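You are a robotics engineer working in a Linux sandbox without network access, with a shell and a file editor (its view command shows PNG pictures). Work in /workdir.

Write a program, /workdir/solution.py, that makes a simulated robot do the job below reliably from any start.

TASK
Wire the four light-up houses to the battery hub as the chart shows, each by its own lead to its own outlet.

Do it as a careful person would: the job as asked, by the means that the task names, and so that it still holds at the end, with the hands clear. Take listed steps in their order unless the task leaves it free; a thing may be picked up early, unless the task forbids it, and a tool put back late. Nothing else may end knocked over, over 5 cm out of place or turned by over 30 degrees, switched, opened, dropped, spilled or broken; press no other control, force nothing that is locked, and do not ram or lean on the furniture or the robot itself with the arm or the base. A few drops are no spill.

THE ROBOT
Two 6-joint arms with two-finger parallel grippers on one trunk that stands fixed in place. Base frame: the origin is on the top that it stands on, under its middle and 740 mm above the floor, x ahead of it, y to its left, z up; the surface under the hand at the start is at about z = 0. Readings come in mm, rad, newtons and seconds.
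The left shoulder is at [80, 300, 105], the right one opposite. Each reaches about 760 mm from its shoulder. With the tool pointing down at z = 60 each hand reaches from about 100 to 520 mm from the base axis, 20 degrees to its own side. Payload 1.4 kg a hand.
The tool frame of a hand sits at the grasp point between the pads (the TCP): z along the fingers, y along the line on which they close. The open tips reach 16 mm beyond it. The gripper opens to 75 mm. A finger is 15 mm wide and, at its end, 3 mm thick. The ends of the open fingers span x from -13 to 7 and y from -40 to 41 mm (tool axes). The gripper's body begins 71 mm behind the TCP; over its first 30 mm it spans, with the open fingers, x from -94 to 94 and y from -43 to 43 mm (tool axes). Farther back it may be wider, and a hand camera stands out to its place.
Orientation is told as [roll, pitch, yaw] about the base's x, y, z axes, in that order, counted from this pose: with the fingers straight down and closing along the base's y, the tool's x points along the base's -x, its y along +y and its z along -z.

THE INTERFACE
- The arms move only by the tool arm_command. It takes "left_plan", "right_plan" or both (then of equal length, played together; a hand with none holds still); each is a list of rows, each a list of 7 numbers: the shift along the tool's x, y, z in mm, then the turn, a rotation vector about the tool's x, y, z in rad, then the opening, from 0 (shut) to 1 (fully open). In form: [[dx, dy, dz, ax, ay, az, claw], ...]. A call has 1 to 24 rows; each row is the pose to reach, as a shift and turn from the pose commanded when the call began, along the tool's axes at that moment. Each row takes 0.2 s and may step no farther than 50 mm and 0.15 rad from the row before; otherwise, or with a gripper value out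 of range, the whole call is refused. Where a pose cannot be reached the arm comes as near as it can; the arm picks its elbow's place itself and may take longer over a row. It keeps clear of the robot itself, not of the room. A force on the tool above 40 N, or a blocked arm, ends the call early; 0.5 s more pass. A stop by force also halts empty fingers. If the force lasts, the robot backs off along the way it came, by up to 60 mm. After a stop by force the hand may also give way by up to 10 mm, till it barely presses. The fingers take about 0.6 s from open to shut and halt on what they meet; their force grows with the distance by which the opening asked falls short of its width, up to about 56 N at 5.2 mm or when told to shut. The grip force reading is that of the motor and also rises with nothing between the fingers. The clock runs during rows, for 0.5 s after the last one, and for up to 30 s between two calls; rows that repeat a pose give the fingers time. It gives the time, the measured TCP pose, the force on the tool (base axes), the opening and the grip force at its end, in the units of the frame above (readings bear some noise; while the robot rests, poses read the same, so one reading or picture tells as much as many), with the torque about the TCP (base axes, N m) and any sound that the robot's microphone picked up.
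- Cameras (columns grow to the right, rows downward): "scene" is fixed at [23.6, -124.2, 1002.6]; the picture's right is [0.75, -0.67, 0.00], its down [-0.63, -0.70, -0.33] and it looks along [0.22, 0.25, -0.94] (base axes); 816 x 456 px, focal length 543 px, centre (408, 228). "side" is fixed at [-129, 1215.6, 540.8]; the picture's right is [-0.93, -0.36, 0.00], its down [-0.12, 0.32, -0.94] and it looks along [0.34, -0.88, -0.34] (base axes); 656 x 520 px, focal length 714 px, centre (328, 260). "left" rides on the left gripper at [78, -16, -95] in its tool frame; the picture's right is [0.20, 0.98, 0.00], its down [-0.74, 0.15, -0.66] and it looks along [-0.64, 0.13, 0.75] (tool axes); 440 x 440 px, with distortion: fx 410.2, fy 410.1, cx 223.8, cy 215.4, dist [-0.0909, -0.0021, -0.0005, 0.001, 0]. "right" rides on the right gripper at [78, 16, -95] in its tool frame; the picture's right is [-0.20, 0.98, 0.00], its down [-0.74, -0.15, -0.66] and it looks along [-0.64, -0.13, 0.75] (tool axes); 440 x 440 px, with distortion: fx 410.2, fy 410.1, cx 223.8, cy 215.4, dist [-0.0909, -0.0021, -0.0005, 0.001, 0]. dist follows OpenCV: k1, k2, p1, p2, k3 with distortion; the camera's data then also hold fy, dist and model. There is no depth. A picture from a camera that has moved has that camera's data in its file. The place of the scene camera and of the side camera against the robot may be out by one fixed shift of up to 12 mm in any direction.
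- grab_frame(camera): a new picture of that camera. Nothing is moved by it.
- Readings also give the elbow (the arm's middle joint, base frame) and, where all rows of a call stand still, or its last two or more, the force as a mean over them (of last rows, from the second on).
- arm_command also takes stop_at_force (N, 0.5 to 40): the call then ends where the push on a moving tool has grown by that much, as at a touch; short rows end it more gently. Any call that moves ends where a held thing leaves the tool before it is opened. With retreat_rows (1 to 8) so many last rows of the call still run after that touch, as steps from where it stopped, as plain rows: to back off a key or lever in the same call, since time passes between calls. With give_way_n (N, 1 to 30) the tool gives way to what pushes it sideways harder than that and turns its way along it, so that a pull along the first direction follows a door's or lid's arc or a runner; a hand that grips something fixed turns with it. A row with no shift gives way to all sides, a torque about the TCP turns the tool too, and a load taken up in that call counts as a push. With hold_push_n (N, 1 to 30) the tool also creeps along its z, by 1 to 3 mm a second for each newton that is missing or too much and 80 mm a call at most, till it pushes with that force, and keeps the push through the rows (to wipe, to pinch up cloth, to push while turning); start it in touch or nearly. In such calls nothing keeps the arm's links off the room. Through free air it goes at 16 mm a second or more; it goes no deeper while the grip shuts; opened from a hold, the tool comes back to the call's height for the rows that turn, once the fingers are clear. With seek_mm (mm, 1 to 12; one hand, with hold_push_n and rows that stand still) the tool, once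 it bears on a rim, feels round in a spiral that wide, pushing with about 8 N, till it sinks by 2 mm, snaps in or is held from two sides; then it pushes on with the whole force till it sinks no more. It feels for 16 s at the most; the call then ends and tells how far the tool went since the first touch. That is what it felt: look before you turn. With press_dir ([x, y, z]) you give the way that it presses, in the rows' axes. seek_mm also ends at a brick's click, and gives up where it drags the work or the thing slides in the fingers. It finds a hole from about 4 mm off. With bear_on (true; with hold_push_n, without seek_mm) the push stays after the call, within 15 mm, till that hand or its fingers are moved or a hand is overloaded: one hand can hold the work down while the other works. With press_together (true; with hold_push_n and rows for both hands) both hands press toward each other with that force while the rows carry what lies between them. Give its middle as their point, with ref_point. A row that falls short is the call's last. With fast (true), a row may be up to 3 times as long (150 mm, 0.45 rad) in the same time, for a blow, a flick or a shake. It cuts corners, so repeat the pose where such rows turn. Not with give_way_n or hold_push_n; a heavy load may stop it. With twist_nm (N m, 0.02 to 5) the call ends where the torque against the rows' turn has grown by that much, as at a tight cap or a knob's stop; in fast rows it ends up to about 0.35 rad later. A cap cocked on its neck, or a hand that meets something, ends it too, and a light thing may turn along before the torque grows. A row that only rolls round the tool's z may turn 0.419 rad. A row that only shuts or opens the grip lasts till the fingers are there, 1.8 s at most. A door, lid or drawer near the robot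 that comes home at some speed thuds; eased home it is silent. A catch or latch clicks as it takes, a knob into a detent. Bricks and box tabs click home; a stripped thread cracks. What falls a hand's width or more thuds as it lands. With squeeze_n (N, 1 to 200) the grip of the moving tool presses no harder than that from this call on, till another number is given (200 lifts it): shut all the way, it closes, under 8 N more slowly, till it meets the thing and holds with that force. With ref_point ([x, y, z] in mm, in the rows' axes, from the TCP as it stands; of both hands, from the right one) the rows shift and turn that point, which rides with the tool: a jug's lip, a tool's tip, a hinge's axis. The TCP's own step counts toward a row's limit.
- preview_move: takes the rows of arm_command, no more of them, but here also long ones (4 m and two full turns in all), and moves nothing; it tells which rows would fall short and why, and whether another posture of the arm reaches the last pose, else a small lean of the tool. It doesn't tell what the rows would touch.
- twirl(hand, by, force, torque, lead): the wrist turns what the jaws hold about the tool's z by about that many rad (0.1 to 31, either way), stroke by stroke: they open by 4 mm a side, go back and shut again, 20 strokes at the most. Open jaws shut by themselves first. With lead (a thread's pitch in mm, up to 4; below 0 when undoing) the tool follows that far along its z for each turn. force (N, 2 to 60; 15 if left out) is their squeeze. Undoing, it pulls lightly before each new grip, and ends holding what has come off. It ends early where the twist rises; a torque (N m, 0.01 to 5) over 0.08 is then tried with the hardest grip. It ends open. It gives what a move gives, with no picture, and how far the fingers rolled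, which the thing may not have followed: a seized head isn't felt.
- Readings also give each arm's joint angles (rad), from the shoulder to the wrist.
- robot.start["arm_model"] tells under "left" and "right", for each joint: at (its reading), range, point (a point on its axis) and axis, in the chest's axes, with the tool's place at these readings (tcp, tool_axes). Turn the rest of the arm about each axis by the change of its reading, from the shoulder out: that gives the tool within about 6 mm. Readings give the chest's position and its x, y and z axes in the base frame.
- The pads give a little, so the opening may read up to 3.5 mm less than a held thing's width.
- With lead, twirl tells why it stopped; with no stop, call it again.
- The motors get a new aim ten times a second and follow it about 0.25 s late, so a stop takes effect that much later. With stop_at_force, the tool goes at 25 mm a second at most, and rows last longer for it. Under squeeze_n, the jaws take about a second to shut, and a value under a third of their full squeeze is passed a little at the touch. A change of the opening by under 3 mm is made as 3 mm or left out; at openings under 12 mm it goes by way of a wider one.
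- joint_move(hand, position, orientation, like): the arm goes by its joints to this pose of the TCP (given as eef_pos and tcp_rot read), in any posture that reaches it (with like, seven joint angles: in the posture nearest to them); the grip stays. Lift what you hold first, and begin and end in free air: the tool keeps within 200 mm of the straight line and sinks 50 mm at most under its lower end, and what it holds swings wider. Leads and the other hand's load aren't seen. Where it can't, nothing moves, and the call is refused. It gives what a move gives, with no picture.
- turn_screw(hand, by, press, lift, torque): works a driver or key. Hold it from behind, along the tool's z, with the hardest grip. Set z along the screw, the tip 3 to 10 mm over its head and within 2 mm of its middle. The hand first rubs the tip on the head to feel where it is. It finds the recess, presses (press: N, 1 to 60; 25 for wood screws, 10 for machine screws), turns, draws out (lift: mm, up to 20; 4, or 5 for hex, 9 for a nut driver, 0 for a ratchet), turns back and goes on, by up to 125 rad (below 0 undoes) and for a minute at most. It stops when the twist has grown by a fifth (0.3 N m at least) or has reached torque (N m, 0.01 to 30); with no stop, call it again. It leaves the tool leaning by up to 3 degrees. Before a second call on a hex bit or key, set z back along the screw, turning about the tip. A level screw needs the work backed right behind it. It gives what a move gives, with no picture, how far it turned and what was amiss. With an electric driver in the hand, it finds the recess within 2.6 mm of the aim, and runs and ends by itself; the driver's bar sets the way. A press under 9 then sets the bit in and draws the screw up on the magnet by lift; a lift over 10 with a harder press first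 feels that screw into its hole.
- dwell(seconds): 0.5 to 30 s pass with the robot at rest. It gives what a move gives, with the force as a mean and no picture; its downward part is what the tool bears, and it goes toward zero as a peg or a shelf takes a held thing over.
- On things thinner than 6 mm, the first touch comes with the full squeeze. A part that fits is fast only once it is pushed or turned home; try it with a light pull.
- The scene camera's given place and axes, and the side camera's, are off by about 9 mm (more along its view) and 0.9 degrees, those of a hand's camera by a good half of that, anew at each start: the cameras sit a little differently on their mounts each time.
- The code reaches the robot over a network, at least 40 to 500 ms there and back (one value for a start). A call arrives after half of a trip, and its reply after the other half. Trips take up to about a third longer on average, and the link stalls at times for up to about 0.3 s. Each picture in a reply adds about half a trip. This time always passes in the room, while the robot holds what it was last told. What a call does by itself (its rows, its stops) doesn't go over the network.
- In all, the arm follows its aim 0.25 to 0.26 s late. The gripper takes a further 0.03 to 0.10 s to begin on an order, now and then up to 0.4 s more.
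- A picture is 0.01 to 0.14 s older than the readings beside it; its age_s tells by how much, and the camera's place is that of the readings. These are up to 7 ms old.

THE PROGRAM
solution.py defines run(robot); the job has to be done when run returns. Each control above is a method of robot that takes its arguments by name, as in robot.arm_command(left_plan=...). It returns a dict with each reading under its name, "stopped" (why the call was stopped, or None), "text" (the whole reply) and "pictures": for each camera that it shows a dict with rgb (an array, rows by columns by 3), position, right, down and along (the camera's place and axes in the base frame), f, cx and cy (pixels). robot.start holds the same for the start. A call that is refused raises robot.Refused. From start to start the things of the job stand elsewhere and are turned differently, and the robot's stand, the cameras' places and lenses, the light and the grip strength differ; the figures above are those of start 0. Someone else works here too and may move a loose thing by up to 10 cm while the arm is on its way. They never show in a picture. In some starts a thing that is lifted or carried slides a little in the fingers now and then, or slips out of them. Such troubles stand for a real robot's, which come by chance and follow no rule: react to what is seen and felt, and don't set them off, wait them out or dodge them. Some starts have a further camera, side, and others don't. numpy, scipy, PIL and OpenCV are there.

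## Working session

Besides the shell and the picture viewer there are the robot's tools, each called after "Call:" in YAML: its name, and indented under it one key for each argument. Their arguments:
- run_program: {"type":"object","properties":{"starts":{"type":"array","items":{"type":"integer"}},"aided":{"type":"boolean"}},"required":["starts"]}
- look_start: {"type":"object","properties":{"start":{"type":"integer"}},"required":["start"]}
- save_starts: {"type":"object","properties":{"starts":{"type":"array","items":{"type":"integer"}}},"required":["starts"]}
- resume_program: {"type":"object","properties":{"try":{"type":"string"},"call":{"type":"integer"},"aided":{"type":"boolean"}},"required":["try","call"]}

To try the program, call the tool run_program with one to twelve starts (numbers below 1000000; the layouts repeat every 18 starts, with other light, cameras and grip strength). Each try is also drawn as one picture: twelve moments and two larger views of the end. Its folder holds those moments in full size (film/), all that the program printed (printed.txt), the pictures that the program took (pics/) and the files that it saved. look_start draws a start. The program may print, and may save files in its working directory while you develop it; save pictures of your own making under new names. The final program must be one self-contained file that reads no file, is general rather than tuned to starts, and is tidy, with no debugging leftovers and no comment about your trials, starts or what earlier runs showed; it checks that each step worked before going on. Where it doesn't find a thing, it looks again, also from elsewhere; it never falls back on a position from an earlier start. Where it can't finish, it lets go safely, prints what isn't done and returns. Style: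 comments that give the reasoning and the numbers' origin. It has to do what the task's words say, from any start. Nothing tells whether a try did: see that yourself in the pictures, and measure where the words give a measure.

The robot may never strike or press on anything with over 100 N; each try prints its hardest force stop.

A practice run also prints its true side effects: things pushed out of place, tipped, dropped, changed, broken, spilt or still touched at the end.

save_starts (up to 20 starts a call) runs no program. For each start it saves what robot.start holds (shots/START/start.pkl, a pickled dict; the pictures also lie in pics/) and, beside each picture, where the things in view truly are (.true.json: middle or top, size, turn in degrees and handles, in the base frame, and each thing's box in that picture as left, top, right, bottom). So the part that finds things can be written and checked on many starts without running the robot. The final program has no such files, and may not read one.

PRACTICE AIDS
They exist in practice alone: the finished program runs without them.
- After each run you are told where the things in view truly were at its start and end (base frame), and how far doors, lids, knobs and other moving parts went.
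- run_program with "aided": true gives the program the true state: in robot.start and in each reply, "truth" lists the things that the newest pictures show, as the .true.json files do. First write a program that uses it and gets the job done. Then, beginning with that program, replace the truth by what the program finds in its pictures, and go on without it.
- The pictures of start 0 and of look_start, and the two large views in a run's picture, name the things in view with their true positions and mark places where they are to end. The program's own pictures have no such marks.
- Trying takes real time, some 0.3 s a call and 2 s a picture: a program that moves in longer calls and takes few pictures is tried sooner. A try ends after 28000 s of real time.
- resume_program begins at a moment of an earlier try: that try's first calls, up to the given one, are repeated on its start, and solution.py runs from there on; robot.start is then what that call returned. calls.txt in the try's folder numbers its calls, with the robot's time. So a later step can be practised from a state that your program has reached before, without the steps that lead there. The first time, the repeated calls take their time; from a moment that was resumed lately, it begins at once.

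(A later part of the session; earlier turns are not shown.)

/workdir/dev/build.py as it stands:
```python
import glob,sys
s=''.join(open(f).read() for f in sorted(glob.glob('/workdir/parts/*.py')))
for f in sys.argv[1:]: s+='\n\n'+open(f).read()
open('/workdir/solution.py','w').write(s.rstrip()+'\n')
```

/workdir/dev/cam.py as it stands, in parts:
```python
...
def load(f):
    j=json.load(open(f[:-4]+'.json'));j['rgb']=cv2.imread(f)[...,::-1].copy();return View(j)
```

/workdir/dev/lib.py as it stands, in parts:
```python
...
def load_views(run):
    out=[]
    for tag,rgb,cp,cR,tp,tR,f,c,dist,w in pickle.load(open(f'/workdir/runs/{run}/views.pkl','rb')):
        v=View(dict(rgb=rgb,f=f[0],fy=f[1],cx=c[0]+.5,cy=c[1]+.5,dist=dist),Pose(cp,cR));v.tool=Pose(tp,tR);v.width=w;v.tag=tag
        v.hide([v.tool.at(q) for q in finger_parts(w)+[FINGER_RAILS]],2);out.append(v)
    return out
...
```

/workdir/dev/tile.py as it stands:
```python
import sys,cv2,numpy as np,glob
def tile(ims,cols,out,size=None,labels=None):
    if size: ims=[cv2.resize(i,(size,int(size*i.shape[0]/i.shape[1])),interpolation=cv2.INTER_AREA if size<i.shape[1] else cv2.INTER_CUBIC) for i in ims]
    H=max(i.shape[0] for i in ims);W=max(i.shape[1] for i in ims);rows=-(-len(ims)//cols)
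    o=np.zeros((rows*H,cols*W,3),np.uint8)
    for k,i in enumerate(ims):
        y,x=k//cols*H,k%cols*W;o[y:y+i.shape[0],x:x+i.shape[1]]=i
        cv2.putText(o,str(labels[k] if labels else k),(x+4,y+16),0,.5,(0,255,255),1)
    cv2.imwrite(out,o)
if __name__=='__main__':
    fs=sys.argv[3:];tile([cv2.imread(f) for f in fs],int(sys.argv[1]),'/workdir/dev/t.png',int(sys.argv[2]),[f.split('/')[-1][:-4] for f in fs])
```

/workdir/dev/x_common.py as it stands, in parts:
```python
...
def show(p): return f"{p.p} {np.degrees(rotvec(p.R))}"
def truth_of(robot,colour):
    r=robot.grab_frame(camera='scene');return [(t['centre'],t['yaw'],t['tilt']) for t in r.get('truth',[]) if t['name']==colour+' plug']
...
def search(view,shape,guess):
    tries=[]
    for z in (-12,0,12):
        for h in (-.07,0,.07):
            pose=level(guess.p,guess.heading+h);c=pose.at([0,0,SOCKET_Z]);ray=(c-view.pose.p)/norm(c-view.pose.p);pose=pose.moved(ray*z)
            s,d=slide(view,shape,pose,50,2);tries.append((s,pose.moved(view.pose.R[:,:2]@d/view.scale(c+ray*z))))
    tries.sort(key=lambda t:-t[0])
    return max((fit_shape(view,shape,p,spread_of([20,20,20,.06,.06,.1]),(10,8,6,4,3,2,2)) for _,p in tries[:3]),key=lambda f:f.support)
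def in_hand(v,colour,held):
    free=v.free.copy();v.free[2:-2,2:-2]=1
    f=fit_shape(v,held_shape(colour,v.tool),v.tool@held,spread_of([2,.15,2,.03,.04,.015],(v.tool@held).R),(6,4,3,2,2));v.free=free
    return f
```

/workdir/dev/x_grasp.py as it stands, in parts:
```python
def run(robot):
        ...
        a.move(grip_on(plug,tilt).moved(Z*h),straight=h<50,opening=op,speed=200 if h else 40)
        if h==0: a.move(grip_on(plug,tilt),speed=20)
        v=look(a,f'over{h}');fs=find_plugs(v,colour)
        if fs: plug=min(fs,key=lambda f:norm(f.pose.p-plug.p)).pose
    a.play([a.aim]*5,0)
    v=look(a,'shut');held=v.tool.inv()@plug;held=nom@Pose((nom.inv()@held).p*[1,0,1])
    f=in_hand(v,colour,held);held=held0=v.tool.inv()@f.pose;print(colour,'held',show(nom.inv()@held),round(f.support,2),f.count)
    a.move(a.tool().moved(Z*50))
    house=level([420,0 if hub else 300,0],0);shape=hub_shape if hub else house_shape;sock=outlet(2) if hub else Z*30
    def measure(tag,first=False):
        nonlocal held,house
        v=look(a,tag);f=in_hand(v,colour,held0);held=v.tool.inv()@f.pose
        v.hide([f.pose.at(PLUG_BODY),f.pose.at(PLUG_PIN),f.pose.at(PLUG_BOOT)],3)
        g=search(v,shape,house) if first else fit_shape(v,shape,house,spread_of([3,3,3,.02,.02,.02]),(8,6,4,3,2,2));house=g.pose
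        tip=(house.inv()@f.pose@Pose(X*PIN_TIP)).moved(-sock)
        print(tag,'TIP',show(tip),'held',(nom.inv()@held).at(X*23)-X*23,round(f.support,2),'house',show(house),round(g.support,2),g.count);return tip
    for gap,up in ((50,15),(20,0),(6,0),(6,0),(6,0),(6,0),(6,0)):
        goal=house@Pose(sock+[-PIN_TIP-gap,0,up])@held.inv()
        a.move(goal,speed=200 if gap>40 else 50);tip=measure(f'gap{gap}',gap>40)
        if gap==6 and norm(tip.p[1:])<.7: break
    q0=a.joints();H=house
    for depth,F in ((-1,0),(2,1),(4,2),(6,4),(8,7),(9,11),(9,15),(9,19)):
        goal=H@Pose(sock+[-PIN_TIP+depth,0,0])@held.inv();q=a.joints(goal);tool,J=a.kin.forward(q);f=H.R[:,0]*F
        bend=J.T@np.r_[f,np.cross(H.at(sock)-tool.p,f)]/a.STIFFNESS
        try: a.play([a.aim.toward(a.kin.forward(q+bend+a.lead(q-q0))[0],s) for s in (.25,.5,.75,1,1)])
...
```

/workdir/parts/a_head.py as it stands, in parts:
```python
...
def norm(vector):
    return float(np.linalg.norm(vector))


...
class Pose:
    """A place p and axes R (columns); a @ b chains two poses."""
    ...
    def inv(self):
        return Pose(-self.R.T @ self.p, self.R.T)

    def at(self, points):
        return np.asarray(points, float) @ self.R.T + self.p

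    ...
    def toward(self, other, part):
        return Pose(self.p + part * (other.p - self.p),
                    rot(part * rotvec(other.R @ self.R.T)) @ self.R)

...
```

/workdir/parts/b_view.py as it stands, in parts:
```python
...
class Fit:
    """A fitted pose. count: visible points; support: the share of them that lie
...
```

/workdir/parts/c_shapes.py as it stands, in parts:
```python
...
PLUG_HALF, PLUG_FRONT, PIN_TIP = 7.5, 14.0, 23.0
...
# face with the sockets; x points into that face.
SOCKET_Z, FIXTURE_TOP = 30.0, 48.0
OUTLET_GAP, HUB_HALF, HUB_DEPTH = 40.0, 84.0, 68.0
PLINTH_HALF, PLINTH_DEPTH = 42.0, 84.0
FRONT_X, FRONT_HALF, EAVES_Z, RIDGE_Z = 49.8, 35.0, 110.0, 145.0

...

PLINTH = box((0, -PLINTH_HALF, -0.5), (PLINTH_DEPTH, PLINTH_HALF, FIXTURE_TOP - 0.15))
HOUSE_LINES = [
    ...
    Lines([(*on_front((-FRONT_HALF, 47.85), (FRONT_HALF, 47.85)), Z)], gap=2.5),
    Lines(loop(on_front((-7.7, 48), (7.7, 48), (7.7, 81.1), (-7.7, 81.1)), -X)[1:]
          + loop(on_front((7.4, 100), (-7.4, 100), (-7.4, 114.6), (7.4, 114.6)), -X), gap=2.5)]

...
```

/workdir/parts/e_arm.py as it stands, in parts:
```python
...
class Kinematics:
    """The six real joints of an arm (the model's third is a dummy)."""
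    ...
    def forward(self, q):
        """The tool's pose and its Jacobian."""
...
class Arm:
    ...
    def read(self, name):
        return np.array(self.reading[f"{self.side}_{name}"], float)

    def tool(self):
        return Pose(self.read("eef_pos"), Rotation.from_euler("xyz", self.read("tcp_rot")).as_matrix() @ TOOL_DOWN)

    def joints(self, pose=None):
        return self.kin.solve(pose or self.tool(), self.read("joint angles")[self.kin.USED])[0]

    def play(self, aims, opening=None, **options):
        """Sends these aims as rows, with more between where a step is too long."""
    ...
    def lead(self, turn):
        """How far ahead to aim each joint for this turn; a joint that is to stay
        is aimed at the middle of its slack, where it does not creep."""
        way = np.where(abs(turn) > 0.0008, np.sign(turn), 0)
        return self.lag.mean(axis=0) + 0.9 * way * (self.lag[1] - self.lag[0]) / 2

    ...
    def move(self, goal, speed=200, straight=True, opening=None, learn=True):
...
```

Call:
run_program:
  starts: [5,7,3]
  aided: true

```text
start 5: the program ran to its end; ended at 45 s after 40 calls; force stops 0; side effects: none; picture: runs/010_start5/film.png
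truly, at the start (base frame, mm): yellow lead middle [283.0, -59.0, 2.0]; yellow plug middle [321.0, 83.0, 8.0], turned -117.0 degrees; yellow plug middle [355.0, 51.0, 8.0], turned -95.0 degrees; white lead middle [350.0, 310.0, 2.0]; white plug middle [308.0, 169.0, 8.0], turned -112.0 degrees; white plug middle [354.0, 178.0, 8.0], turned -95.0 degrees; red lead middle [348.0, -256.0, 2.0]; red plug middle [335.0, -119.0, 8.0], turned -96.0 degrees; red plug middle [381.0, -130.0, 8.0], turned -89.0 degrees; blue lead middle [236.0, 222.0, 2.0]; blue plug middle [151.0, 101.0, 8.0], turned -120.0 degrees; blue plug middle [198.0, 96.0, 8.0], turned -123.0 degrees; tall turned pedestal middle [405.0, -355.0, 36.0], turned 0.0 degrees; lamp post middle [490.0, -348.0, 41.0], turned 0.0 degrees; short turned pedestal middle [330.0, -365.0, 26.0], turned 0.0 degrees; gold deer middle [410.0, -442.0, 28.0], turned -95.0 degrees
truly, at the end (base frame, mm): yellow lead middle [283.0, -59.0, 2.0]; yellow plug middle [321.0, 83.0, 8.0], turned -117.0 degrees; yellow plug middle [355.0, 51.0, 8.0], turned -95.0 degrees; white lead middle [351.0, 338.0, 6.0]; white plug middle [411.0, 300.0, 32.0], turned -178.0 degrees; white plug middle [354.0, 178.0, 8.0], turned 85.0 degrees; red lead middle [348.0, -256.0, 2.0]; red plug middle [335.0, -119.0, 8.0], turned -96.0 degrees; red plug middle [381.0, -130.0, 8.0], turned -89.0 degrees; blue lead middle [236.0, 222.0, 2.0]; blue plug middle [151.0, 101.0, 8.0], turned -120.0 degrees; blue plug middle [198.0, 96.0, 8.0], turned -123.0 degrees; tall turned pedestal middle [405.0, -355.0, 36.0], turned 0.0 degrees; lamp post middle [490.0, -348.0, 41.0], turned 0.0 degrees; short turned pedestal middle [330.0, -365.0, 26.0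], turned 0.0 degrees; gold deer middle [410.0, -442.0, 28.0], turned -95.0 degrees
white held [-0.2  0.   1.6] [ 0.  -0.8  0.2] 0.76 130
gap50 TIP [-56.8  -1.7   9.9] [ 1.4  2.2 -1.6] held [-0.4  0.6  1.6] 0.7 house [426.2 303.7   3.4] [-1.2 -1.1  2.4] 1.0 131
gap20 TIP [-20.9   1.5  -0.1] [ 0.1 -0.1  0.4] held [-0.7  0.7  1.8] 0.71 house [426.4 300.9   2.9] [-1.5 -1.1  2.4] 0.98 128
gap6 TIP [-6.2  1.   0.4] [-0.8 -0.9  0.1] held [-0.4  0.7  1.9] 0.69 house [426.7 298.    2.3] [-1.4 -1.3  2. ] 0.98 132
gap6 TIP [-5.9 -0.4  0. ] [-0.2 -0.3 -0. ] held [-0.4  0.8  1.9] 0.7 house [426.2 299.1   2.3] [-1.1 -1.3  2.3] 0.98 129
   -1 0 read [-0.6  0.7  1.2] [0.1 0.1 0. ] force [-5.8  0.5 -2.7] []
push0 TIP [-2.3  0.4  1.8] [-0.  -3.4  0.3] held [-1.3  0.9  3.1] 0.58 house [426.6 299.9   1.7] [-1.  -1.6  2.4] 1.0 128
   2 1 read [0.6 2.4 1.8] [0.2 0.2 0.4] force [-7.5 -1.2 -1.1] []
push1 TIP [0.  1.2 1.5] [-0.1  1.3  0.3] held [-1.   0.9  2.8] 0.6 house [427.1 300.2   1.6] [-1.2 -1.8  2.5] 0.99 127
   4 2 read [1.3 0.9 1.6] [0.2 0.8 0.1] force [-5.9  0.5 -0.3] []
push2 TIP [-0.   1.2  1.6] [0.2 1.3 0.4] held [-1.1  0.9  2.9] 0.62 house [427.4 299.    1.8] [-1.  -1.9  2.3] 0.99 128
   6 4 read [3.  2.7 1.9] [0.3 0.6 0.5] force [-11.4  -0.1  -1.8] []
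push4 TIP [ 0.9  1.2 -0.2] [0.6 8.6 0.5] held [-1.3  0.9  1.1] 0.64 house [427.9 300.6   1.7] [-1.1 -2.   2.6] 0.98 142
   8 7 read [5.3 1.9 0.8] [0.2 1.3 0.5] force [-5.9 -1.6  8.3] []
push7 TIP [3.9 0.9 0.1] [ 0.4 -1.5 -0.4] held [-0.2  0.7  1.6] 0.68 house [428.6 299.7   2.7] [-1.4 -2.   2.5] 0.98 151
   9 11 read [8.6 2.3 2. ] [ 0.2 -0.4  0.3] force [-20.1  -0.1  -0.6] []
push11 TIP [4.5 0.8 0. ] [0.1 0.9 0. ] held [-0.2  0.6  1.5] 0.66 house [430.3 300.4   3.3] [-1.3 -2.4  2.8] 0.97 145
   9 15 read [9.6 0.7 2.5] [-0.1 -0.4  0.3] force [-20.    0.3  -0.7] []
push15 TIP [4.7 0.8 0. ] [0.2 1.  0.1] held [-0.2  0.6  1.4] 0.66 house [431.5 299.1   3.9] [-1.3 -2.7  2.7] 0.97 145
the left arm was held up: stopped in row 5 (left hand): the arm was blocked; the commanded pose is now the measured one
[([411.0, 300.0, 32.0], -178.0, 91), ([354.0, 178.0, 8.0], 84.0, 90)]
relaxed TIP [8.6 0.9 1. ] [ 0.6 -0.7  0.8] held [-0.7  0.7  2.3] 0.58 house [427.1 299.5   1.9] [-1.2 -1.9  2.5] 0.97 148
[([411.0, 300.0, 32.0], -178.0, 91), ([354.0, 178.0, 8.0], 85.0, 90)]

start 7: the program ran to its end; ended at 51 s after 47 calls; force stops 0; side effects: none; picture: runs/010_start7/film.png
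truly, at the start (base frame, mm): yellow lead middle [233.0, -113.0, 2.0]; yellow plug middle [209.0, 33.0, 8.0], turned -93.0 degrees; yellow plug middle [253.0, 17.0, 8.0], turned -71.0 degrees; white lead middle [353.0, 255.0, 2.0]; white plug middle [353.0, 108.0, 8.0], turned -95.0 degrees; white plug middle [394.0, 130.0, 8.0], turned -79.0 degrees; red lead middle [371.0, -164.0, 2.0]; red plug middle [351.0, -18.0, 8.0], turned -85.0 degrees; red plug middle [395.0, -34.0, 8.0], turned -101.0 degrees; blue lead middle [262.0, 298.0, 2.0]; blue plug middle [247.0, 151.0, 8.0], turned -91.0 degrees; blue plug middle [290.0, 169.0, 8.0], turned -94.0 degrees; tall turned pedestal middle [405.0, -355.0, 36.0], turned 0.0 degrees; lamp post middle [490.0, -348.0, 41.0], turned 0.0 degrees; short turned pedestal middle [330.0, -365.0, 26.0], turned 0.0 degrees; gold deer middle [410.0, -442.0, 28.0], turned -95.0 degrees
truly, at the end (base frame, mm): yellow lead middle [233.0, -113.0, 2.0]; yellow plug middle [209.0, 33.0, 8.0], turned -19.0 degrees; yellow plug middle [253.0, 17.0, 8.0], turned -73.0 degrees; white lead middle [353.0, 255.0, 2.0]; white plug middle [353.0, 108.0, 8.0], turned -95.0 degrees; white plug middle [394.0, 130.0, 8.0], turned -79.0 degrees; red lead middle [371.0, -164.0, 2.0]; red plug middle [351.0, -18.0, 8.0], turned -85.0 degrees; red plug middle [395.0, -34.0, 8.0], turned -101.0 degrees; blue lead middle [235.0, 86.0, 8.0]; blue plug middle [411.0, 20.0, 32.0], turned -12.0 degrees; blue plug middle [313.0, 169.0, 8.0], turned 25.0 degrees; tall turned pedestal middle [405.0, -355.0, 36.0], turned 0.0 degrees; lamp post middle [490.0, -348.0, 41.0], turned 0.0 degrees; short turned pedestal middle [330.0, -365.0, 26.0], turned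 0.0 degrees; gold deer middle [410.0, -442.0, 28.0], turned -95.0 degrees
 -0.8 -0.2] held [-1.5  0.   1.7] 0.73 house [418.1  -5.8   0.7] [-0.   2.5 -0.7] 0.29 258
gap6 TIP [-5.1 -4.  -0.5] [1.9 4.1 2.9] held [-3.  -0.1  1.9] 0.72 house [415.1  -5.2   2.7] [-1.4 -0.4 -3.5] 0.37 247
gap6 TIP [-7.7  0.4 -5.3] [0.5 0.5 0.7] held [-2.4 -0.1  1.8] 0.73 house [415.3  -4.9   3.7] [-1.2 -0.6 -4.3] 0.41 236
gap6 TIP [-8.4  0.3 -1.4] [-0.6  0.1 -0. ] held [-2.5 -0.1  1.8] 0.76 house [416.3  -5.1   3.2] [-1.2 -0.6 -4.1] 0.38 246
gap6 TIP [-11.4  -0.8   3. ] [ 1.2 -1.4 -2.6] held [-3.1 -0.1  1.9] 0.72 house [419.8  -6.4   2.2] [-2.4  1.3 -1.4] 0.99 273
gap6 TIP [-7.2 -1.2  0.8] [ 0.3 -0.1 -0.2] held [-3.2 -0.1  1.9] 0.71 house [420.9  -4.6   2.2] [-2.6  1.5 -1. ] 0.99 250
   -1 0 read [-1.4  0.7 -0.3] [-0.1  0.2 -0.2] force [-6.5  6.1 -0.9] []
push0 TIP [-2.2  0.8 -0.6] [-0.4  0.2  0.2] held [-3.3 -0.   1.9] 0.73 house [421.5  -4.8   2.9] [-2.6  1.3 -1.1] 1.0 226
   2 1 read [1.3 0.3 0.5] [-0.2  0.1 -0.3] force [-8.   5.8 -1.8] []
push1 TIP [-0.1 -0.1  0.6] [-0.6 -0.2 -0.4] held [-3.3 -0.1  2.1] 0.7 house [421.8  -3.9   2.7] [-2.5  1.3 -1.1] 1.0 226
   4 2 read [2.6 0.5 1. ] [ 0.4  0.4 -0.4] force [-6.5  2.2  0.6] []
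push2 TIP [ 0.8 -0.2  0.7] [ 0.2  0.3 -0.5] held [-3.3 -0.2  2.2] 0.73 house [422.3  -3.8   2.8] [-2.5  1.2 -1. ] 0.99 223
   6 4 read [4.4 0.9 1.1] [ 0.4  0.5 -0.4] force [-12.5   4.5  -0.2] []
push4 TIP [ 2.  -0.1  0.6] [ 0.7  1.3 -0.2] held [-3.4 -0.   2.1] 0.73 house [423.1  -3.2   2.8] [-2.6  1.1 -0.8] 1.0 222
   8 7 read [6.  1.2 1.4] [ 0.6  0.8 -0.2] force [-13.8   2.4   0.2] []
push7 TIP [ 2.7 -0.1  0.5] [ 0.6  1.2 -0.4] held [-3.4 -0.   2.1] 0.74 house [424.1  -2.9   3.2] [-2.5  0.9 -0.7] 0.99 222
   9 11 read [7.8 1.7 1.8] [ 0.7  0.4 -0.1] force [-14.8   3.   -0.4] []
push11 TIP [3.4 0.1 0.7] [ 0.6  0.8 -0.1] held [-3.5  0.2  2.2] 0.72 house [425.5  -2.4   3.4] [-2.5  0.7 -0.6] 1.0 224
   9 15 read [9.9 2.4 2.5] [ 0.7 -0.3  0.4] force [-19.1   3.7  -0.2] []
push15 TIP [4.5 0.  0.8] [ 0.6 -0.  -0.4] held [-3.4  0.1  2.4] 0.74 house [426.8  -2.2   3.9] [-2.5  0.5 -0.4] 1.0 223
   9 19 read [15.4  3.   3. ] [ 0.5 -1.4  0.5] force [-25.9   5.8  -1.1] []
push19 TIP [8.8 0.1 0.4] [0.1 0.7 0. ] held [-3.4  0.2  2. ] 0.72 house [428.   -1.5   4.2] [-2.5  0.3 -0.2] 1.0 229
[([411.0, 20.0, 32.0], -11.0, 89), ([313.0, 169.0, 8.0], 25.0, 90)]
relaxed TIP [8.8 0.1 0.4] [ 0.2  0.7 -0. ] held [-3.3  0.2  2. ] 0.75 house [428.1  -1.5   4.2] [-2.5  0.3 -0.2] 1.0 229
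[([411.0, 20.0, 32.0], -12.0, 89), ([313.0, 169.0, 8.0], 25.0, 90)]

start 3: the program ran to its end; ended at 51 s after 39 calls; force stops 0; side effects: none; picture: runs/010_start3/film.png
truly, at the start (base frame, mm): yellow lead middle [180.0, -104.0, 2.0]; yellow plug middle [237.0, 32.0, 8.0], turned -125.0 degrees; yellow plug middle [267.0, -5.0, 8.0], turned -103.0 degrees; white lead middle [312.0, 206.0, 3.0]; white plug middle [315.0, 62.0, 8.0], turned -82.0 degrees; white plug middle [356.0, 84.0, 8.0], turned -73.0 degrees; red lead middle [361.0, -146.0, 2.0]; red plug middle [322.0, -3.0, 8.0], turned -77.0 degrees; red plug middle [367.0, -14.0, 8.0], turned -93.0 degrees; blue lead middle [283.0, 344.0, 2.0]; blue plug middle [244.0, 201.0, 8.0], turned -100.0 degrees; blue plug middle [290.0, 212.0, 8.0], turned -116.0 degrees; tall turned pedestal middle [405.0, -355.0, 36.0], turned 0.0 degrees; lamp post middle [490.0, -348.0, 41.0], turned 0.0 degrees; short turned pedestal middle [330.0, -365.0, 26.0], turned 0.0 degrees; gold deer middle [410.0, -442.0, 28.0], turned -95.0 degrees
truly, at the end (base frame, mm): yellow lead middle [180.0, -104.0, 2.0]; yellow plug middle [237.0, 32.0, 8.0], turned -125.0 degrees; yellow plug middle [267.0, -5.0, 8.0], turned -103.0 degrees; white lead middle [325.0, 259.0, 8.0]; white plug middle [410.0, 301.0, 33.0], turned 2.0 degrees; white plug middle [356.0, 84.0, 8.0], turned 92.0 degrees; red lead middle [361.0, -146.0, 2.0]; red plug middle [322.0, -3.0, 8.0], turned -77.0 degrees; red plug middle [367.0, -14.0, 8.0], turned -93.0 degrees; blue lead middle [283.0, 344.0, 2.0]; blue plug middle [244.0, 201.0, 8.0], turned -106.0 degrees; blue plug middle [290.0, 212.0, 8.0], turned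 -104.0 degrees; tall turned pedestal middle [405.0, -355.0, 36.0], turned 0.0 degrees; lamp post middle [490.0, -348.0, 41.0], turned 0.0 degrees; short turned pedestal middle [330.0, -365.0, 26.0], turned 0.0 degrees; gold deer middle [410.0, -442.0, 28.0], turned -95.0 degrees
white held [2.1 0.  1.9] [ 1.3 -2.7  0.7] 0.66 124
gap50 TIP [-53.7   0.2  14.3] [ 3.2 -0.3 -2.1] held [2.4 0.  2.2] 0.6 house [423.2 297.3  -5.4] [-3.6  1.9  1.6] 0.99 71
gap20 TIP [-20.5  -0.3  -1.5] [0.1 0.1 0.6] held [2.2 0.1 2.3] 0.6 house [423.7 296.9  -3.6] [-3.9  1.6  1.2] 0.96 98
gap6 TIP [-6.8  0.1  0. ] [-0.1 -0.6  0.8] held [2.  0.4 2.4] 0.54 house [424.2 296.7  -3.4] [-3.8  1.5  1.2] 0.96 114
   -1 0 read [-1.8 -0.2  0.3] [ 0.1 -0.1 -0.3] force [-5.3 -0.3 -2.1] []
push0 TIP [-2.2  0.   0. ] [-0.4 -0.7  0.6] held [1.7 0.9 2.9] 0.51 house [424.1 296.3  -3.6] [-3.7  1.5  1.3] 0.97 116
   2 1 read [ 1.  -0.4  1. ] [ 0.2  0.1 -0.2] force [-8.1  0.4 -1. ] []
push1 TIP [ 0.8  0.8 -0.6] [-0.   0.6 -0.5] held [2.3 0.8 2.1] 0.48 house [424.4 295.4  -3.5] [-3.7  1.4  1. ] 0.97 117
   4 2 read [ 2.  -0.5  0.7] [ 0.1  0.7 -0.7] force [-7.1  1.  -2. ] []
push2 TIP [ 1.   0.8 -0.5] [-0.4  0.5 -0.6] held [2.  0.8 2.4] 0.46 house [424.5 295.4  -2.9] [-3.6  1.6  1.1] 0.96 118
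   6 4 read [3.6 0.  0.8] [ 0.2  0.6 -0.6] force [-9.8  0.6 -0.2] []
push4 TIP [ 2.   0.8 -0.3] [ 0.3 -0.4 -0.6] held [1.9 0.7 2.5] 0.45 house [425.3 296.1  -2.8] [-3.5  1.3  1.1] 0.97 119
   8 7 read [4.9 0.1 1.4] [ 0.5  0.3 -0.6] force [-14.7  -0.2  -0.3] []
push7 TIP [2.6 0.8 0.4] [ 0.6 -1.1 -0.6] held [1.8 0.7 3.2] 0.43 house [426.3 295.6  -2.5] [-3.5  1.2  1.3] 0.98 120
   9 11 read [ 6.9 -0.1  3. ] [ 0.5 -0.1 -0.4] force [-19.   -0.1   0.6] []
push11 TIP [3.4 1.1 0.1] [-0.   1.1 -0.1] held [1.5 1.  2.8] 0.38 house [427.3 295.9  -1.8] [-3.8  0.9  1.5] 0.99 120
   9 15 read [ 7.8 -0.6  3. ] [ 0.2  0.2 -0.2] force [-19.8  -0.5   0.4] []
push15 TIP [3.1 1.3 0.9] [ 0.6 -0.1  0.1] held [0.9 1.2 3.5] 0.35 house [428.5 295.2  -1.4] [-3.6  0.7  1.4] 0.99 120
   9 19 read [12.4  0.8  4.3] [ 0.4 -1.1 -0.4] force [-26.2  -1.9  -1.3] []
push19 TIP [ 7.3  0.9 -0.2] [ 0.3  5.8 -0.9] held [1.  1.  2.5] 0.48 house [429.5 296.3  -0.8] [-3.7  0.4  1.6] 0.97 138
[([410.0, 301.0, 33.0], 0.0, 88), ([356.0, 84.0, 8.0], 91.0, 90)]
relaxed TIP [ 7.4  0.9 -0.1] [-0.1  5.1 -1. ] held [1.1 1.  2.7] 0.49 house [429.6 296.3  -0.8] [-3.7  0.4  1.6] 0.97 138
[([410.0, 301.0, 33.0], 2.0, 88), ([356.0, 84.0, 8.0], 92.0, 90)]
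```

```bash
cd /workdir
tail -16 runs/010_start7/calls.txt | cut -c1-150; python3 -c "
exec(open('dev/lib.py').read())
ims=[]
for r in ('010_start5','010_start7','010_start3'):
    V=load_views(r);ims+=[v.rgb.clip(0,255).astype(np.uint8)[...,::-1].copy() for v in (V[-9],V[-2],V[-1])]
tile(ims,3,'dev/t.png',560)"
```

```text
32 38.6 s arm_command
33 38.7 s grab_frame
34 40.5 s arm_command
35 40.6 s grab_frame
36 42.4 s arm_command
37 42.5 s grab_frame
38 44.2 s arm_command
39 44.3 s grab_frame
40 46.1 s arm_command
41 46.2 s grab_frame
42 46.4 s grab_frame
43 46.6 s grab_frame
44 48.3 s arm_command
45 51.0 s arm_command
46 51.1 s grab_frame
47 51.3 s grab_frame
```

View /workdir/dev/t.png

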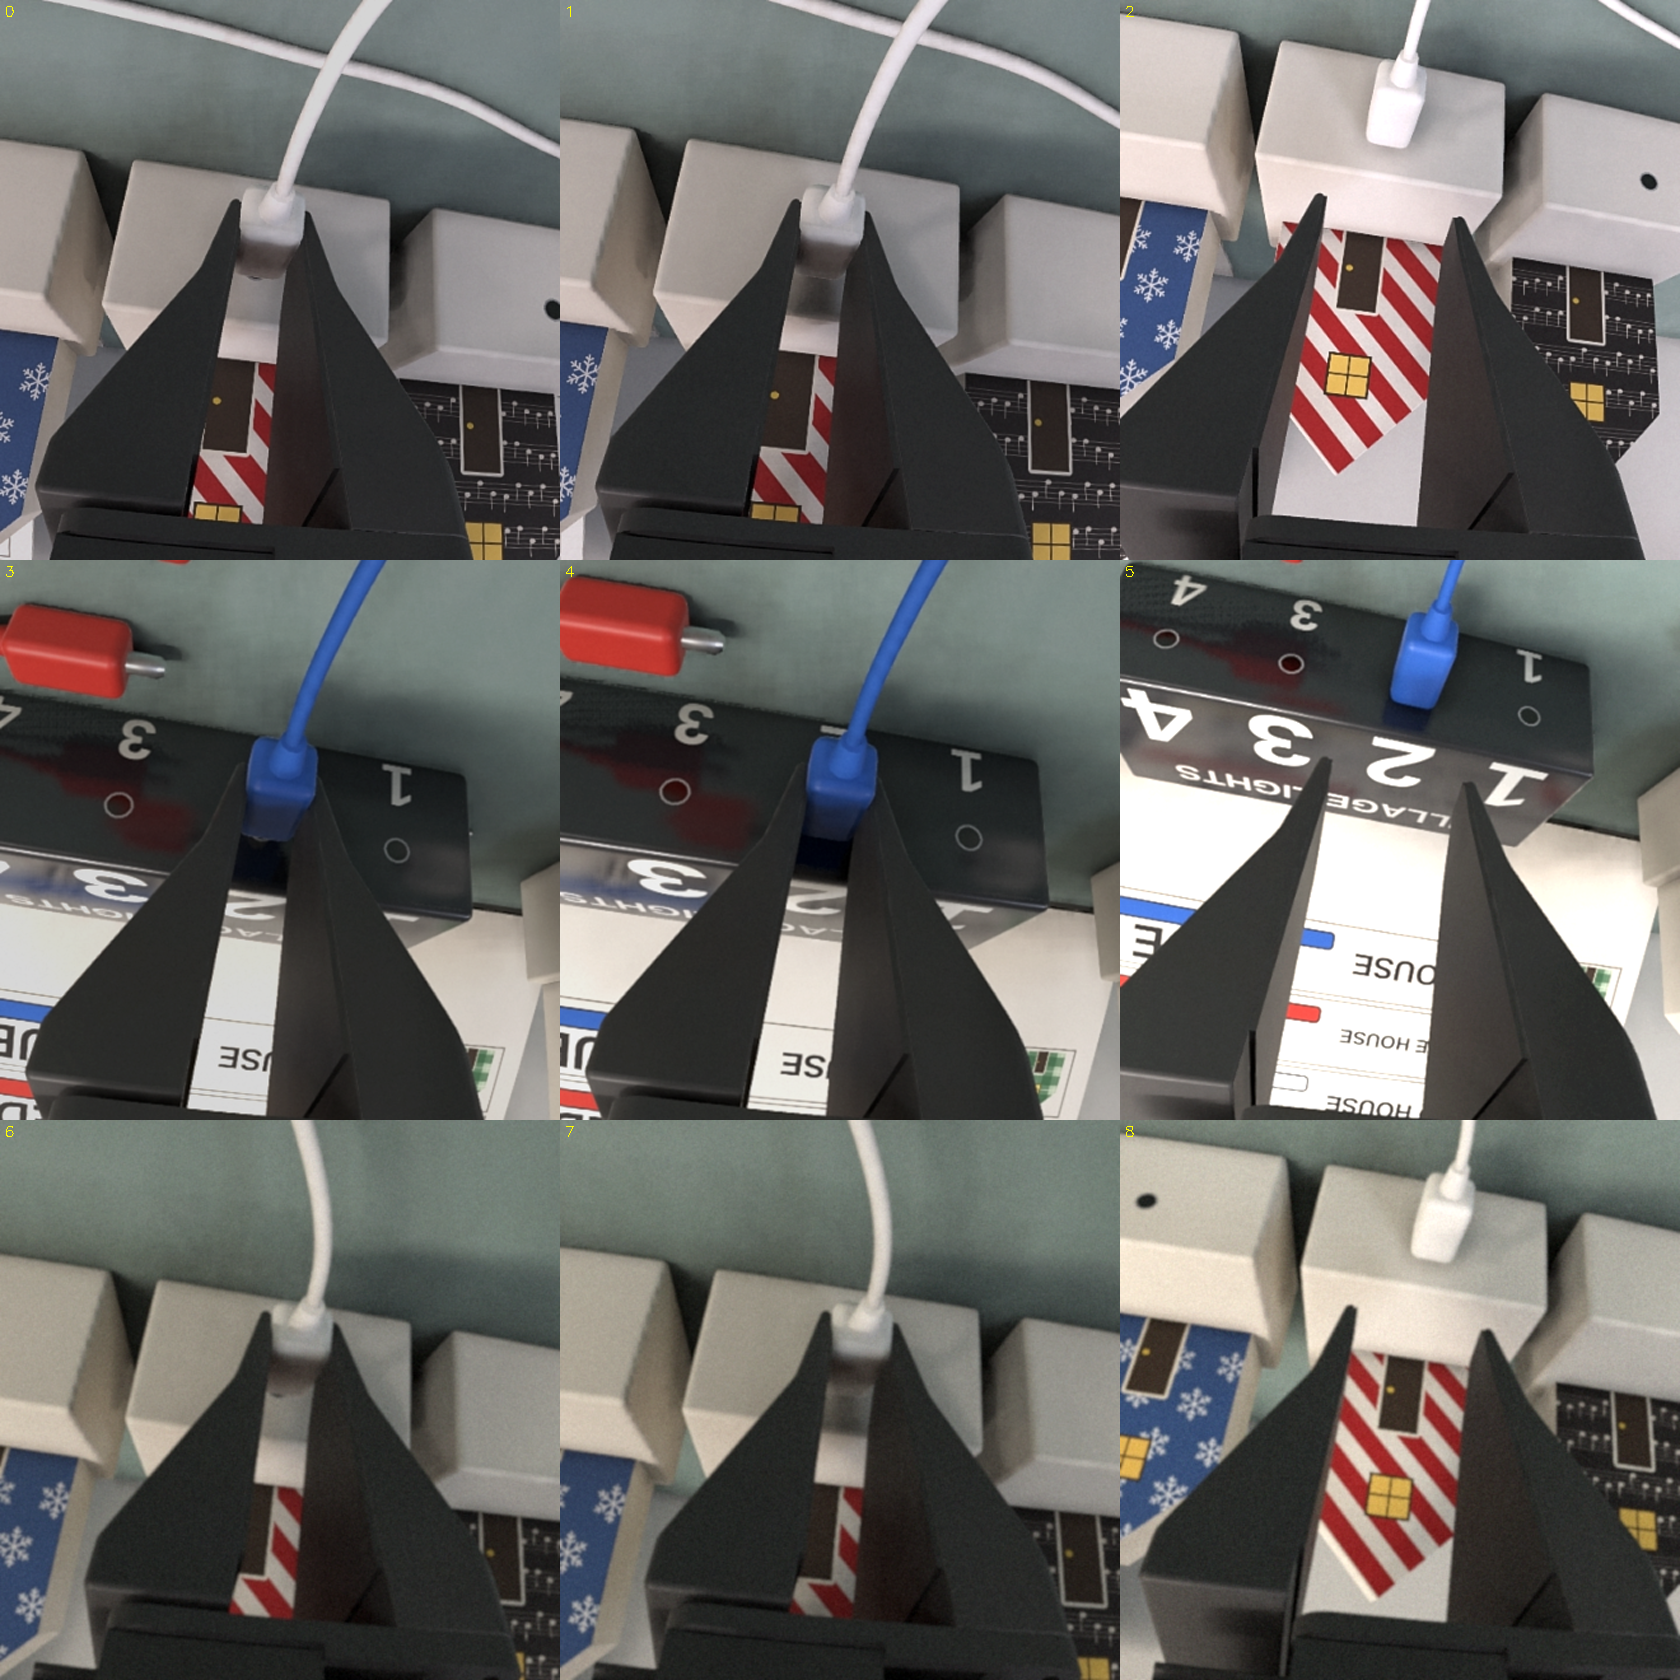

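```bash
cd /workdir && python3 - <<'E'
s=open('parts/c_shapes.py').read()
s=s.replace("SOCKET_Z, FIXTURE_TOP = 30.0, 48.0","SOCKET_Z, FIXTURE_TOP = 32.0, 50.0").replace("49.8, 35.0, 110.0, 145.0","49.8, 35.0, 112.0, 147.0")
s=s.replace("(0, -PLINTH_HALF, -0.5)","(0, -PLINTH_HALF, 1.5)").replace("47.85","49.85").replace("(-7.7, 48), (7.7, 48), (7.7, 81.1), (-7.7, 81.1)","(-7.7, 50), (7.7, 50), (7.7, 83.1), (-7.7, 83.1)").replace("(7.4, 100), (-7.4, 100), (-7.4, 114.6), (7.4, 114.6)","(7.4, 102), (-7.4, 102), (-7.4, 116.6), (7.4, 116.6)")
open('parts/c_shapes.py','w').write(s)
s=open('dev/x_grasp.py').read()
s=s.replace("else Z*30","else Z*32").replace("f=in_hand(v,colour,held0);held=v.tool.inv()@f.pose","f=Fit(v.tool@held)").replace("(8,6,4,3,2,2));house=g.pose\n","(8,6,4,3,2,2))\n        if g.support<.8: g=search(v,shape,house)\n        house=g.pose\n")
s=s.replace("print(tag,'TIP',show(tip),'held',(nom.inv()@held).at(X*23)-X*23,round(f.support,2),'house',show(house),round(g.support,2),g.count);return tip","return tip")
s=s[:s.index("    for gap,up in")]+'''    def align(off,first=False):
        for gap,up in ((50,15),(20,0))*first+((6,0),)*5:
            a.move(house@Pose(sock+[-PIN_TIP-gap,0,up]+off)@held.inv(),speed=200 if gap>40 else 50);tip=measure(f'gap{gap}',gap>40)
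            if gap==6 and norm((tip.p-off)[1:])<.7: break
    def push(H,q0,depth,F,off):
        goal=H@Pose(sock+[-PIN_TIP+depth,0,0]+off)@held.inv();q=a.joints(goal);tool,J=a.kin.forward(q);f=H.R[:,0]*F
        bend=J.T@np.r_[f,np.cross(H.at(sock)-tool.p,f)]/a.STIFFNESS;aim=q+bend+a.lead(q-q0);A=a.kin.forward(aim)[0]
        try: a.play([a.aim.toward(A,s) for s in (.25,.5,.75,1,1)]);ok=True
        except Trouble as e: print(e);ok=False
        return ok,aim,A
    O=np.zeros(3);align(O,True);q0=a.joints();H=house
    for depth,F in ((-1,0),(3,2),(8,7),(9,12),(9,14),(9,16),(9,18),(9,20),(9,22),(9,24),(9,27),(9,30)):
        ok,aim,A=push(H,q0,depth,F,O);t=measure(f'push{F}')
        print(depth,F,'tip',t.p,'force',a.read('force'),'lag',((aim-a.joints())*1e3).round(),round(norm(A.p-a.tool().p)),[l for l in a.reading['text'].split('\\n') if 'ound' in l or 'lick' in l])
        if not ok: break
    a.move(a.tool(),learn=False);print(truth_of(robot,colour))
    for F in (-2,-4,-6,-8,-10,-13,-16):
        ok,aim,A=push(H,a.joints(),7,F,O);t=measure(f'pull{F}');print(F,t.p,a.read('force'))
        if t.p[0]<4: break
    for off in ((0,1.5,0),(0,-2.5,0),(0,3.5,0),(0,0,2),(0,0,-2),(0,0,3.2),(0,0,-3.2)):
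        off=np.array(off);a.move(house@Pose(sock+[-PIN_TIP-12,0,0])@held.inv(),speed=60);measure('back');align(off);q0=a.joints();H=house;out=[]
        for depth,F in ((-1,0),(3,2),(6,5),(7,8)):
            push(H,q0,depth,F,off);out.append(measure('p').p)
        print(off,*out)
        push(H,a.joints(),0,0,off)
'''
open('dev/x_grasp2.py','w').write(s)
E
python3 dev/build.py dev/x_common.py dev/x_grasp2.py
```

```text
(no output)
```

Call:
run_program:
  starts: [5,7]
  aided: true

```text
start 5: the program ran to its end; ended at 165 s after 185 calls; force stops 0; side effects: white lead a is still touched; picture: runs/011_start5/film.png
truly, at the start (base frame, mm): yellow lead middle [283.0, -59.0, 2.0]; yellow plug middle [321.0, 83.0, 8.0], turned -117.0 degrees; yellow plug middle [355.0, 51.0, 8.0], turned -95.0 degrees; white lead middle [350.0, 310.0, 2.0]; white plug middle [308.0, 169.0, 8.0], turned -112.0 degrees; white plug middle [354.0, 178.0, 8.0], turned -95.0 degrees; red lead middle [348.0, -256.0, 2.0]; red plug middle [335.0, -119.0, 8.0], turned -96.0 degrees; red plug middle [381.0, -130.0, 8.0], turned -89.0 degrees; blue lead middle [236.0, 222.0, 2.0]; blue plug middle [151.0, 101.0, 8.0], turned -120.0 degrees; blue plug middle [198.0, 96.0, 8.0], turned -123.0 degrees; tall turned pedestal middle [405.0, -355.0, 36.0], turned 0.0 degrees; lamp post middle [490.0, -348.0, 41.0], turned 0.0 degrees; short turned pedestal middle [330.0, -365.0, 26.0], turned 0.0 degrees; gold deer middle [410.0, -442.0, 28.0], turned -95.0 degrees
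truly, at the end (base frame, mm): yellow lead middle [283.0, -59.0, 2.0]; yellow plug middle [321.0, 83.0, 8.0], turned -117.0 degrees; yellow plug middle [355.0, 51.0, 8.0], turned -95.0 degrees; white lead middle [348.0, 338.0, 6.0]; white plug middle [406.0, 300.0, 31.0], turned 171.0 degrees; white plug middle [354.0, 178.0, 8.0], turned 81.0 degrees; red lead middle [348.0, -256.0, 2.0]; red plug middle [335.0, -119.0, 8.0], turned -96.0 degrees; red plug middle [381.0, -130.0, 8.0], turned -89.0 degrees; blue lead middle [236.0, 222.0, 2.0]; blue plug middle [151.0, 101.0, 8.0], turned -120.0 degrees; blue plug middle [198.0, 96.0, 8.0], turned -123.0 degrees; tall turned pedestal middle [405.0, -355.0, 36.0], turned 0.0 degrees; lamp post middle [490.0, -348.0, 41.0], turned 0.0 degrees; short turned pedestal middle [330.0, -365.0, 26.0], turned 0.0 degrees; gold deer middle [410.0, -442.0, 28.0], turned -95.0 degrees
white held [1.3 0.  1.3] [ 0.6 -0.4  0.5] 0.75 126
-1 0 tip [-2.8  0.6 -1. ] force [-4.2  1.8 -1.6] lag [ 11.  17. -26.  10.  14.  13.] 6 []
3 2 tip [0.8 0.5 0.4] force [-7.9  1.5 -1.6] lag [  8.  16. -30. -45.  11.  11.] 21 []
8 7 tip [3.1 0.4 0.4] force [-14.6   1.1  -0.7] lag [   5.   16.  -53. -172.   15.    8.] 62 []
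9 12 tip [4.3 0.4 0.4] force [-18.8   0.6   0. ] lag [   4.    8.  -69. -295.   18.    8.] 100 []
9 14 tip [4.5 0.4 0.4] force [-21.2   1.    0.2] lag [   2.    6.  -77. -343.   18.    5.] 116 []
9 16 tip [4.7 0.4 0.5] force [-20.1  -0.1  -1. ] lag [   2.    3.  -86. -386.   19.    4.] 131 []
the left arm was held up: stopped in row 5 (left hand): the arm was blocked; the commanded pose is now the measured one
9 18 tip [4.9 0.4 0.5] force [ 0.2 -0.4 -2.9] lag [   5.    0.  -94. -448.   22.   10.] 150 []
[([407.0, 300.0, 32.0], 62.0, 90), ([354.0, 178.0, 8.0], 84.0, 90)]
-2 [4.9 0.4 0.4] [6.3 0.7 2.4]
-4 [4.9 0.4 0.4] [0.7 1.5 5.2]
-6 [4.9 0.4 0.4] [ 4.1 -0.4  6.3]
-8 [4.9 0.4 0.4] [5.4 2.6 6.5]
-10 [4.9 0.4 0.4] [ 4.6 -1.   2.7]
-13 [4.7 0.4 0.4] [6.7 1.3 4. ]
-16 [-55.9  -2.2 -27.2] [3.6 1.3 4.9]
[0.  1.5 0. ] [-1.   1.5  1.5] [ 0.3  0.4 -0.9] [ 2.1  0.3 -0.9] [ 3.   0.4 -0.9]
[ 0.  -2.5  0. ] [-1.8 -3.4 -1.3] [-0.5 -3.4 -0.7] [-0.5 -3.3 -0.7] [-0.5 -3.3 -0.7]
[0.  3.5 0. ] [-0.5  4.1 -1.3] [-0.5  4.2 -1.8] [-0.5  4.2 -1.9] [-0.5  4.2 -1.9]
[0 0 2] [0.2 0.1 1.1] [ 0.9  0.4 -0.3] [ 2.2  0.4 -0.3] [ 3.   0.4 -0.3]
[ 0  0 -2] [-2.7 -0.8 -3.6] [ 0.2 -0.5 -2.4] [ 2.4  0.4 -0.5] [ 3.6  0.4 -0.5]
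[0.  0.  3.2] [-2.7  0.1  1.9] [0.6 0.4 0.1] [2.  0.4 0.1] [3.1 0.4 0.2]
[ 0.   0.  -3.2] [2.9 0.4 0.1] [2.9 0.4 0.1] [2.9 0.4 0.1] [3.3 0.4 0.1]

start 7: the program ran to its end; ended at 178 s after 197 calls; force stops 0; side effects: blue lead a is still touched; picture: runs/011_start7/film.png
truly, at the start (base frame, mm): yellow lead middle [233.0, -113.0, 2.0]; yellow plug middle [209.0, 33.0, 8.0], turned -93.0 degrees; yellow plug middle [253.0, 17.0, 8.0], turned -71.0 degrees; white lead middle [353.0, 255.0, 2.0]; white plug middle [353.0, 108.0, 8.0], turned -95.0 degrees; white plug middle [394.0, 130.0, 8.0], turned -79.0 degrees; red lead middle [371.0, -164.0, 2.0]; red plug middle [351.0, -18.0, 8.0], turned -85.0 degrees; red plug middle [395.0, -34.0, 8.0], turned -101.0 degrees; blue lead middle [262.0, 298.0, 2.0]; blue plug middle [247.0, 151.0, 8.0], turned -91.0 degrees; blue plug middle [290.0, 169.0, 8.0], turned -94.0 degrees; tall turned pedestal middle [405.0, -355.0, 36.0], turned 0.0 degrees; lamp post middle [490.0, -348.0, 41.0], turned 0.0 degrees; short turned pedestal middle [330.0, -365.0, 26.0], turned 0.0 degrees; gold deer middle [410.0, -442.0, 28.0], turned -95.0 degrees
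truly, at the end (base frame, mm): yellow lead middle [233.0, -113.0, 2.0]; yellow plug middle [209.0, 33.0, 8.0], turned -53.0 degrees; yellow plug middle [253.0, 17.0, 8.0], turned -71.0 degrees; white lead middle [353.0, 255.0, 2.0]; white plug middle [353.0, 108.0, 8.0], turned -95.0 degrees; white plug middle [394.0, 130.0, 8.0], turned -79.0 degrees; red lead middle [371.0, -164.0, 2.0]; red plug middle [351.0, -18.0, 8.0], turned -85.0 degrees; red plug middle [395.0, -34.0, 8.0], turned -101.0 degrees; blue lead middle [229.0, 84.0, 10.0]; blue plug middle [405.0, 20.0, 32.0], turned 151.0 degrees; blue plug middle [308.0, 166.0, 8.0], turned 53.0 degrees; tall turned pedestal middle [405.0, -355.0, 36.0], turned 0.0 degrees; lamp post middle [490.0, -348.0, 41.0], turned 0.0 degrees; short turned pedestal middle [330.0, -365.0, 26.0], turned 0.0 degrees; gold deer middle [410.0, -442.0, 28.0], turned -95.0 degrees
blue held [-2.7 -0.   1. ] [-0.5 -2.2  0.2] 0.75 138
-1 0 tip [-1.6 -3.   2.6] force [-6.9  5.1 -2.4] lag [ -8.  24. -23.  -3. -12. -18.] 7 []
3 2 tip [-0.2 -3.8  2.5] force [-9.1  5.1 -1.7] lag [-17.  25. -28. -27.  14. -11.] 16 []
8 7 tip [-0.3 -3.8  2.6] force [-13.3   4.    0.2] lag [ -38.   25.  -42. -137.   68.  -15.] 52 []
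9 12 tip [-0.3 -3.8  2.6] force [-22.8   6.8   0. ] lag [ -54.   15.  -42. -245.  124.  -12.] 84 []
9 14 tip [-0.3 -3.8  2.5] force [-23.    5.8  -0.6] lag [ -60.   14.  -48. -282.  145.  -12.] 97 []
9 16 tip [-0.3 -3.8  2.5] force [-19.5   0.6   2.9] lag [ -67.   12.  -51. -321.  166.  -12.] 110 []
9 18 tip [-0.2 -3.8  2.5] force [-22.6   2.8   2.2] lag [ -72.   11.  -56. -359.  189.  -10.] 122 []
9 20 tip [-0.2 -3.8  2.5] force [-22.7   1.2   3.2] lag [ -78.   10.  -62. -396.  210.  -11.] 135 []
9 22 tip [-0.2 -3.8  2.5] force [-25.6   3.1   2.9] lag [ -84.    9.  -68. -432.  232.   -9.] 148 []
9 24 tip [-0.2 -3.8  2.5] force [-27.    0.7   2.3] lag [ -91.    7.  -72. -471.  251.  -11.] 160 []
the left arm was held up: stopped in row 5 (left hand): the arm was blocked; the commanded pose is now the measured one
9 27 tip [-0.2 -3.5  2.5] force [-0.5 -0.9  0. ] lag [-108.    8.  -83. -537.  301.   -6.] 185 []
[([402.0, 17.0, 35.0], -62.0, 89), ([307.0, 166.0, 8.0], 48.0, 90)]
-2 [ 0.5  0.  -0.2] [ 3.7 -4.8  4.8]
[0.  1.5 0. ] [-2.3  0.2  1.9] [1.  0.  0.2] [2.5 0.  0.2] [3.2 0.  0.2]
[ 0.  -2.5  0. ] [3.  0.  0.2] [3.  0.  0.2] [3.  0.  0.2] [3.1 0.  0.2]
[0.  3.5 0. ] [-0.7  1.1  2.2] [1.6 0.  0.5] [2.6 0.  0.5] [3.2 0.  0.5]
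[0 0 2] [3.  0.  0.6] [3.  0.  0.6] [3.  0.  0.6] [3.  0.  0.6]
[ 0  0 -2] [2.5 0.  0.7] [2.5 0.  0.7] [2.5 0.  0.6] [2.6 0.  0.6]
[0.  0.  3.2] [-3.  -2.7  6.4] [-0.1 -1.   7.3] [-0.1 -1.   7.3] [-0.1 -1.   7.2]
[ 0.   0.  -3.2] [ 0.  -0.6  2.2] [ 1.9 -0.   0.3] [2.6 0.  0.3] [3.1 0.  0.3]
```

```bash
cd /workdir && python3 - <<'E'
s=open('dev/x_grasp2.py').read()
s=s[:s.index("    O=np.zeros(3)")]+'''    O=np.zeros(3);align(O,True);q0=a.joints();H=house
    for depth,F in ((-1,0),(3,2),(8,7)): push(H,q0,depth,F,O)
    print(measure('in').p)
    def aim(F):
        goal=H@Pose(sock+[-PIN_TIP+9,0,0])@held.inv();q=a.joints(goal);tool,J=a.kin.forward(q);f=H.R[:,0]*F
        return a.kin.forward(q+J.T@np.r_[f,np.cross(H.at(sock)-tool.p,f)]/a.STIFFNESS+a.lead(q-q0))[0]
    def trial(name,Fs,**k):
        t0=a.reading['clock']
        try: a.play([aim(F) for F in Fs],**k);e=''
        except Trouble as x: e=str(x)[25:90]
        print(name,'t',round(a.reading['clock']-t0,1),'force',a.read('force'),e,measure(name).p,[l for l in a.reading['text'].split('\\n') if 'ound' in l or 'lick' in l])
        try: a.play([aim(4)]*2)
        except Trouble as x: print('  relax',str(x)[25:90])
    trial('hold14',[8,12]+[14]*20)
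    trial('updown22',[8,12,16,19,22,22,18,14,10,6])
    trial('updown30',[8,12,16,20,24,27,30,30,25,20,15,10,6])
    trial('hold22',[8,12,16,19]+[22]*18)
    trial('ramp',list(np.arange(8,32,1.)))
    trial('end26',[8,12,16,20,23,26])
    trial('end30',[8,12,16,20,24,27,30])
    trial('end35',[9,14,19,24,29,34])
    print(truth_of(robot,colour));print(a.reading['text'])
'''
open('dev/x_grasp3.py','w').write(s)
E
python3 dev/build.py dev/x_common.py dev/x_grasp3.py; python3 - <<'E'
exec(open('/workdir/dev/lib.py').read())
st=pickle.load(open('shots/5/start.pkl','rb'));k=Kinematics(st,'left');print(k.tool.inv().at(k.points),k.axes@k.tool.R,k.range)
E
```

```text
[[ 336.72    9.49   53.02]
 [ 317.24    8.47   11.88]
 [ 207.97    3.1  -228.46]
 [ -43.98   -1.17 -240.28]
 [ -83.41   -0.73 -166.38]
 [ -43.96   -0.   -131.08]] [[-0.01  0.02  1.  ]
 [-0.02  1.   -0.02]
 [-0.02  1.   -0.02]
 [-0.02  1.   -0.02]
 [-1.   -0.02  0.  ]
 [-0.   -0.   -1.  ]] [[-2.58  3.02]
 [-1.54  2.06]
 [ 0.03  3.05]
 [-1.54  1.54]
 [ 0.03  3.11]
 [-2.06  2.06]]
```

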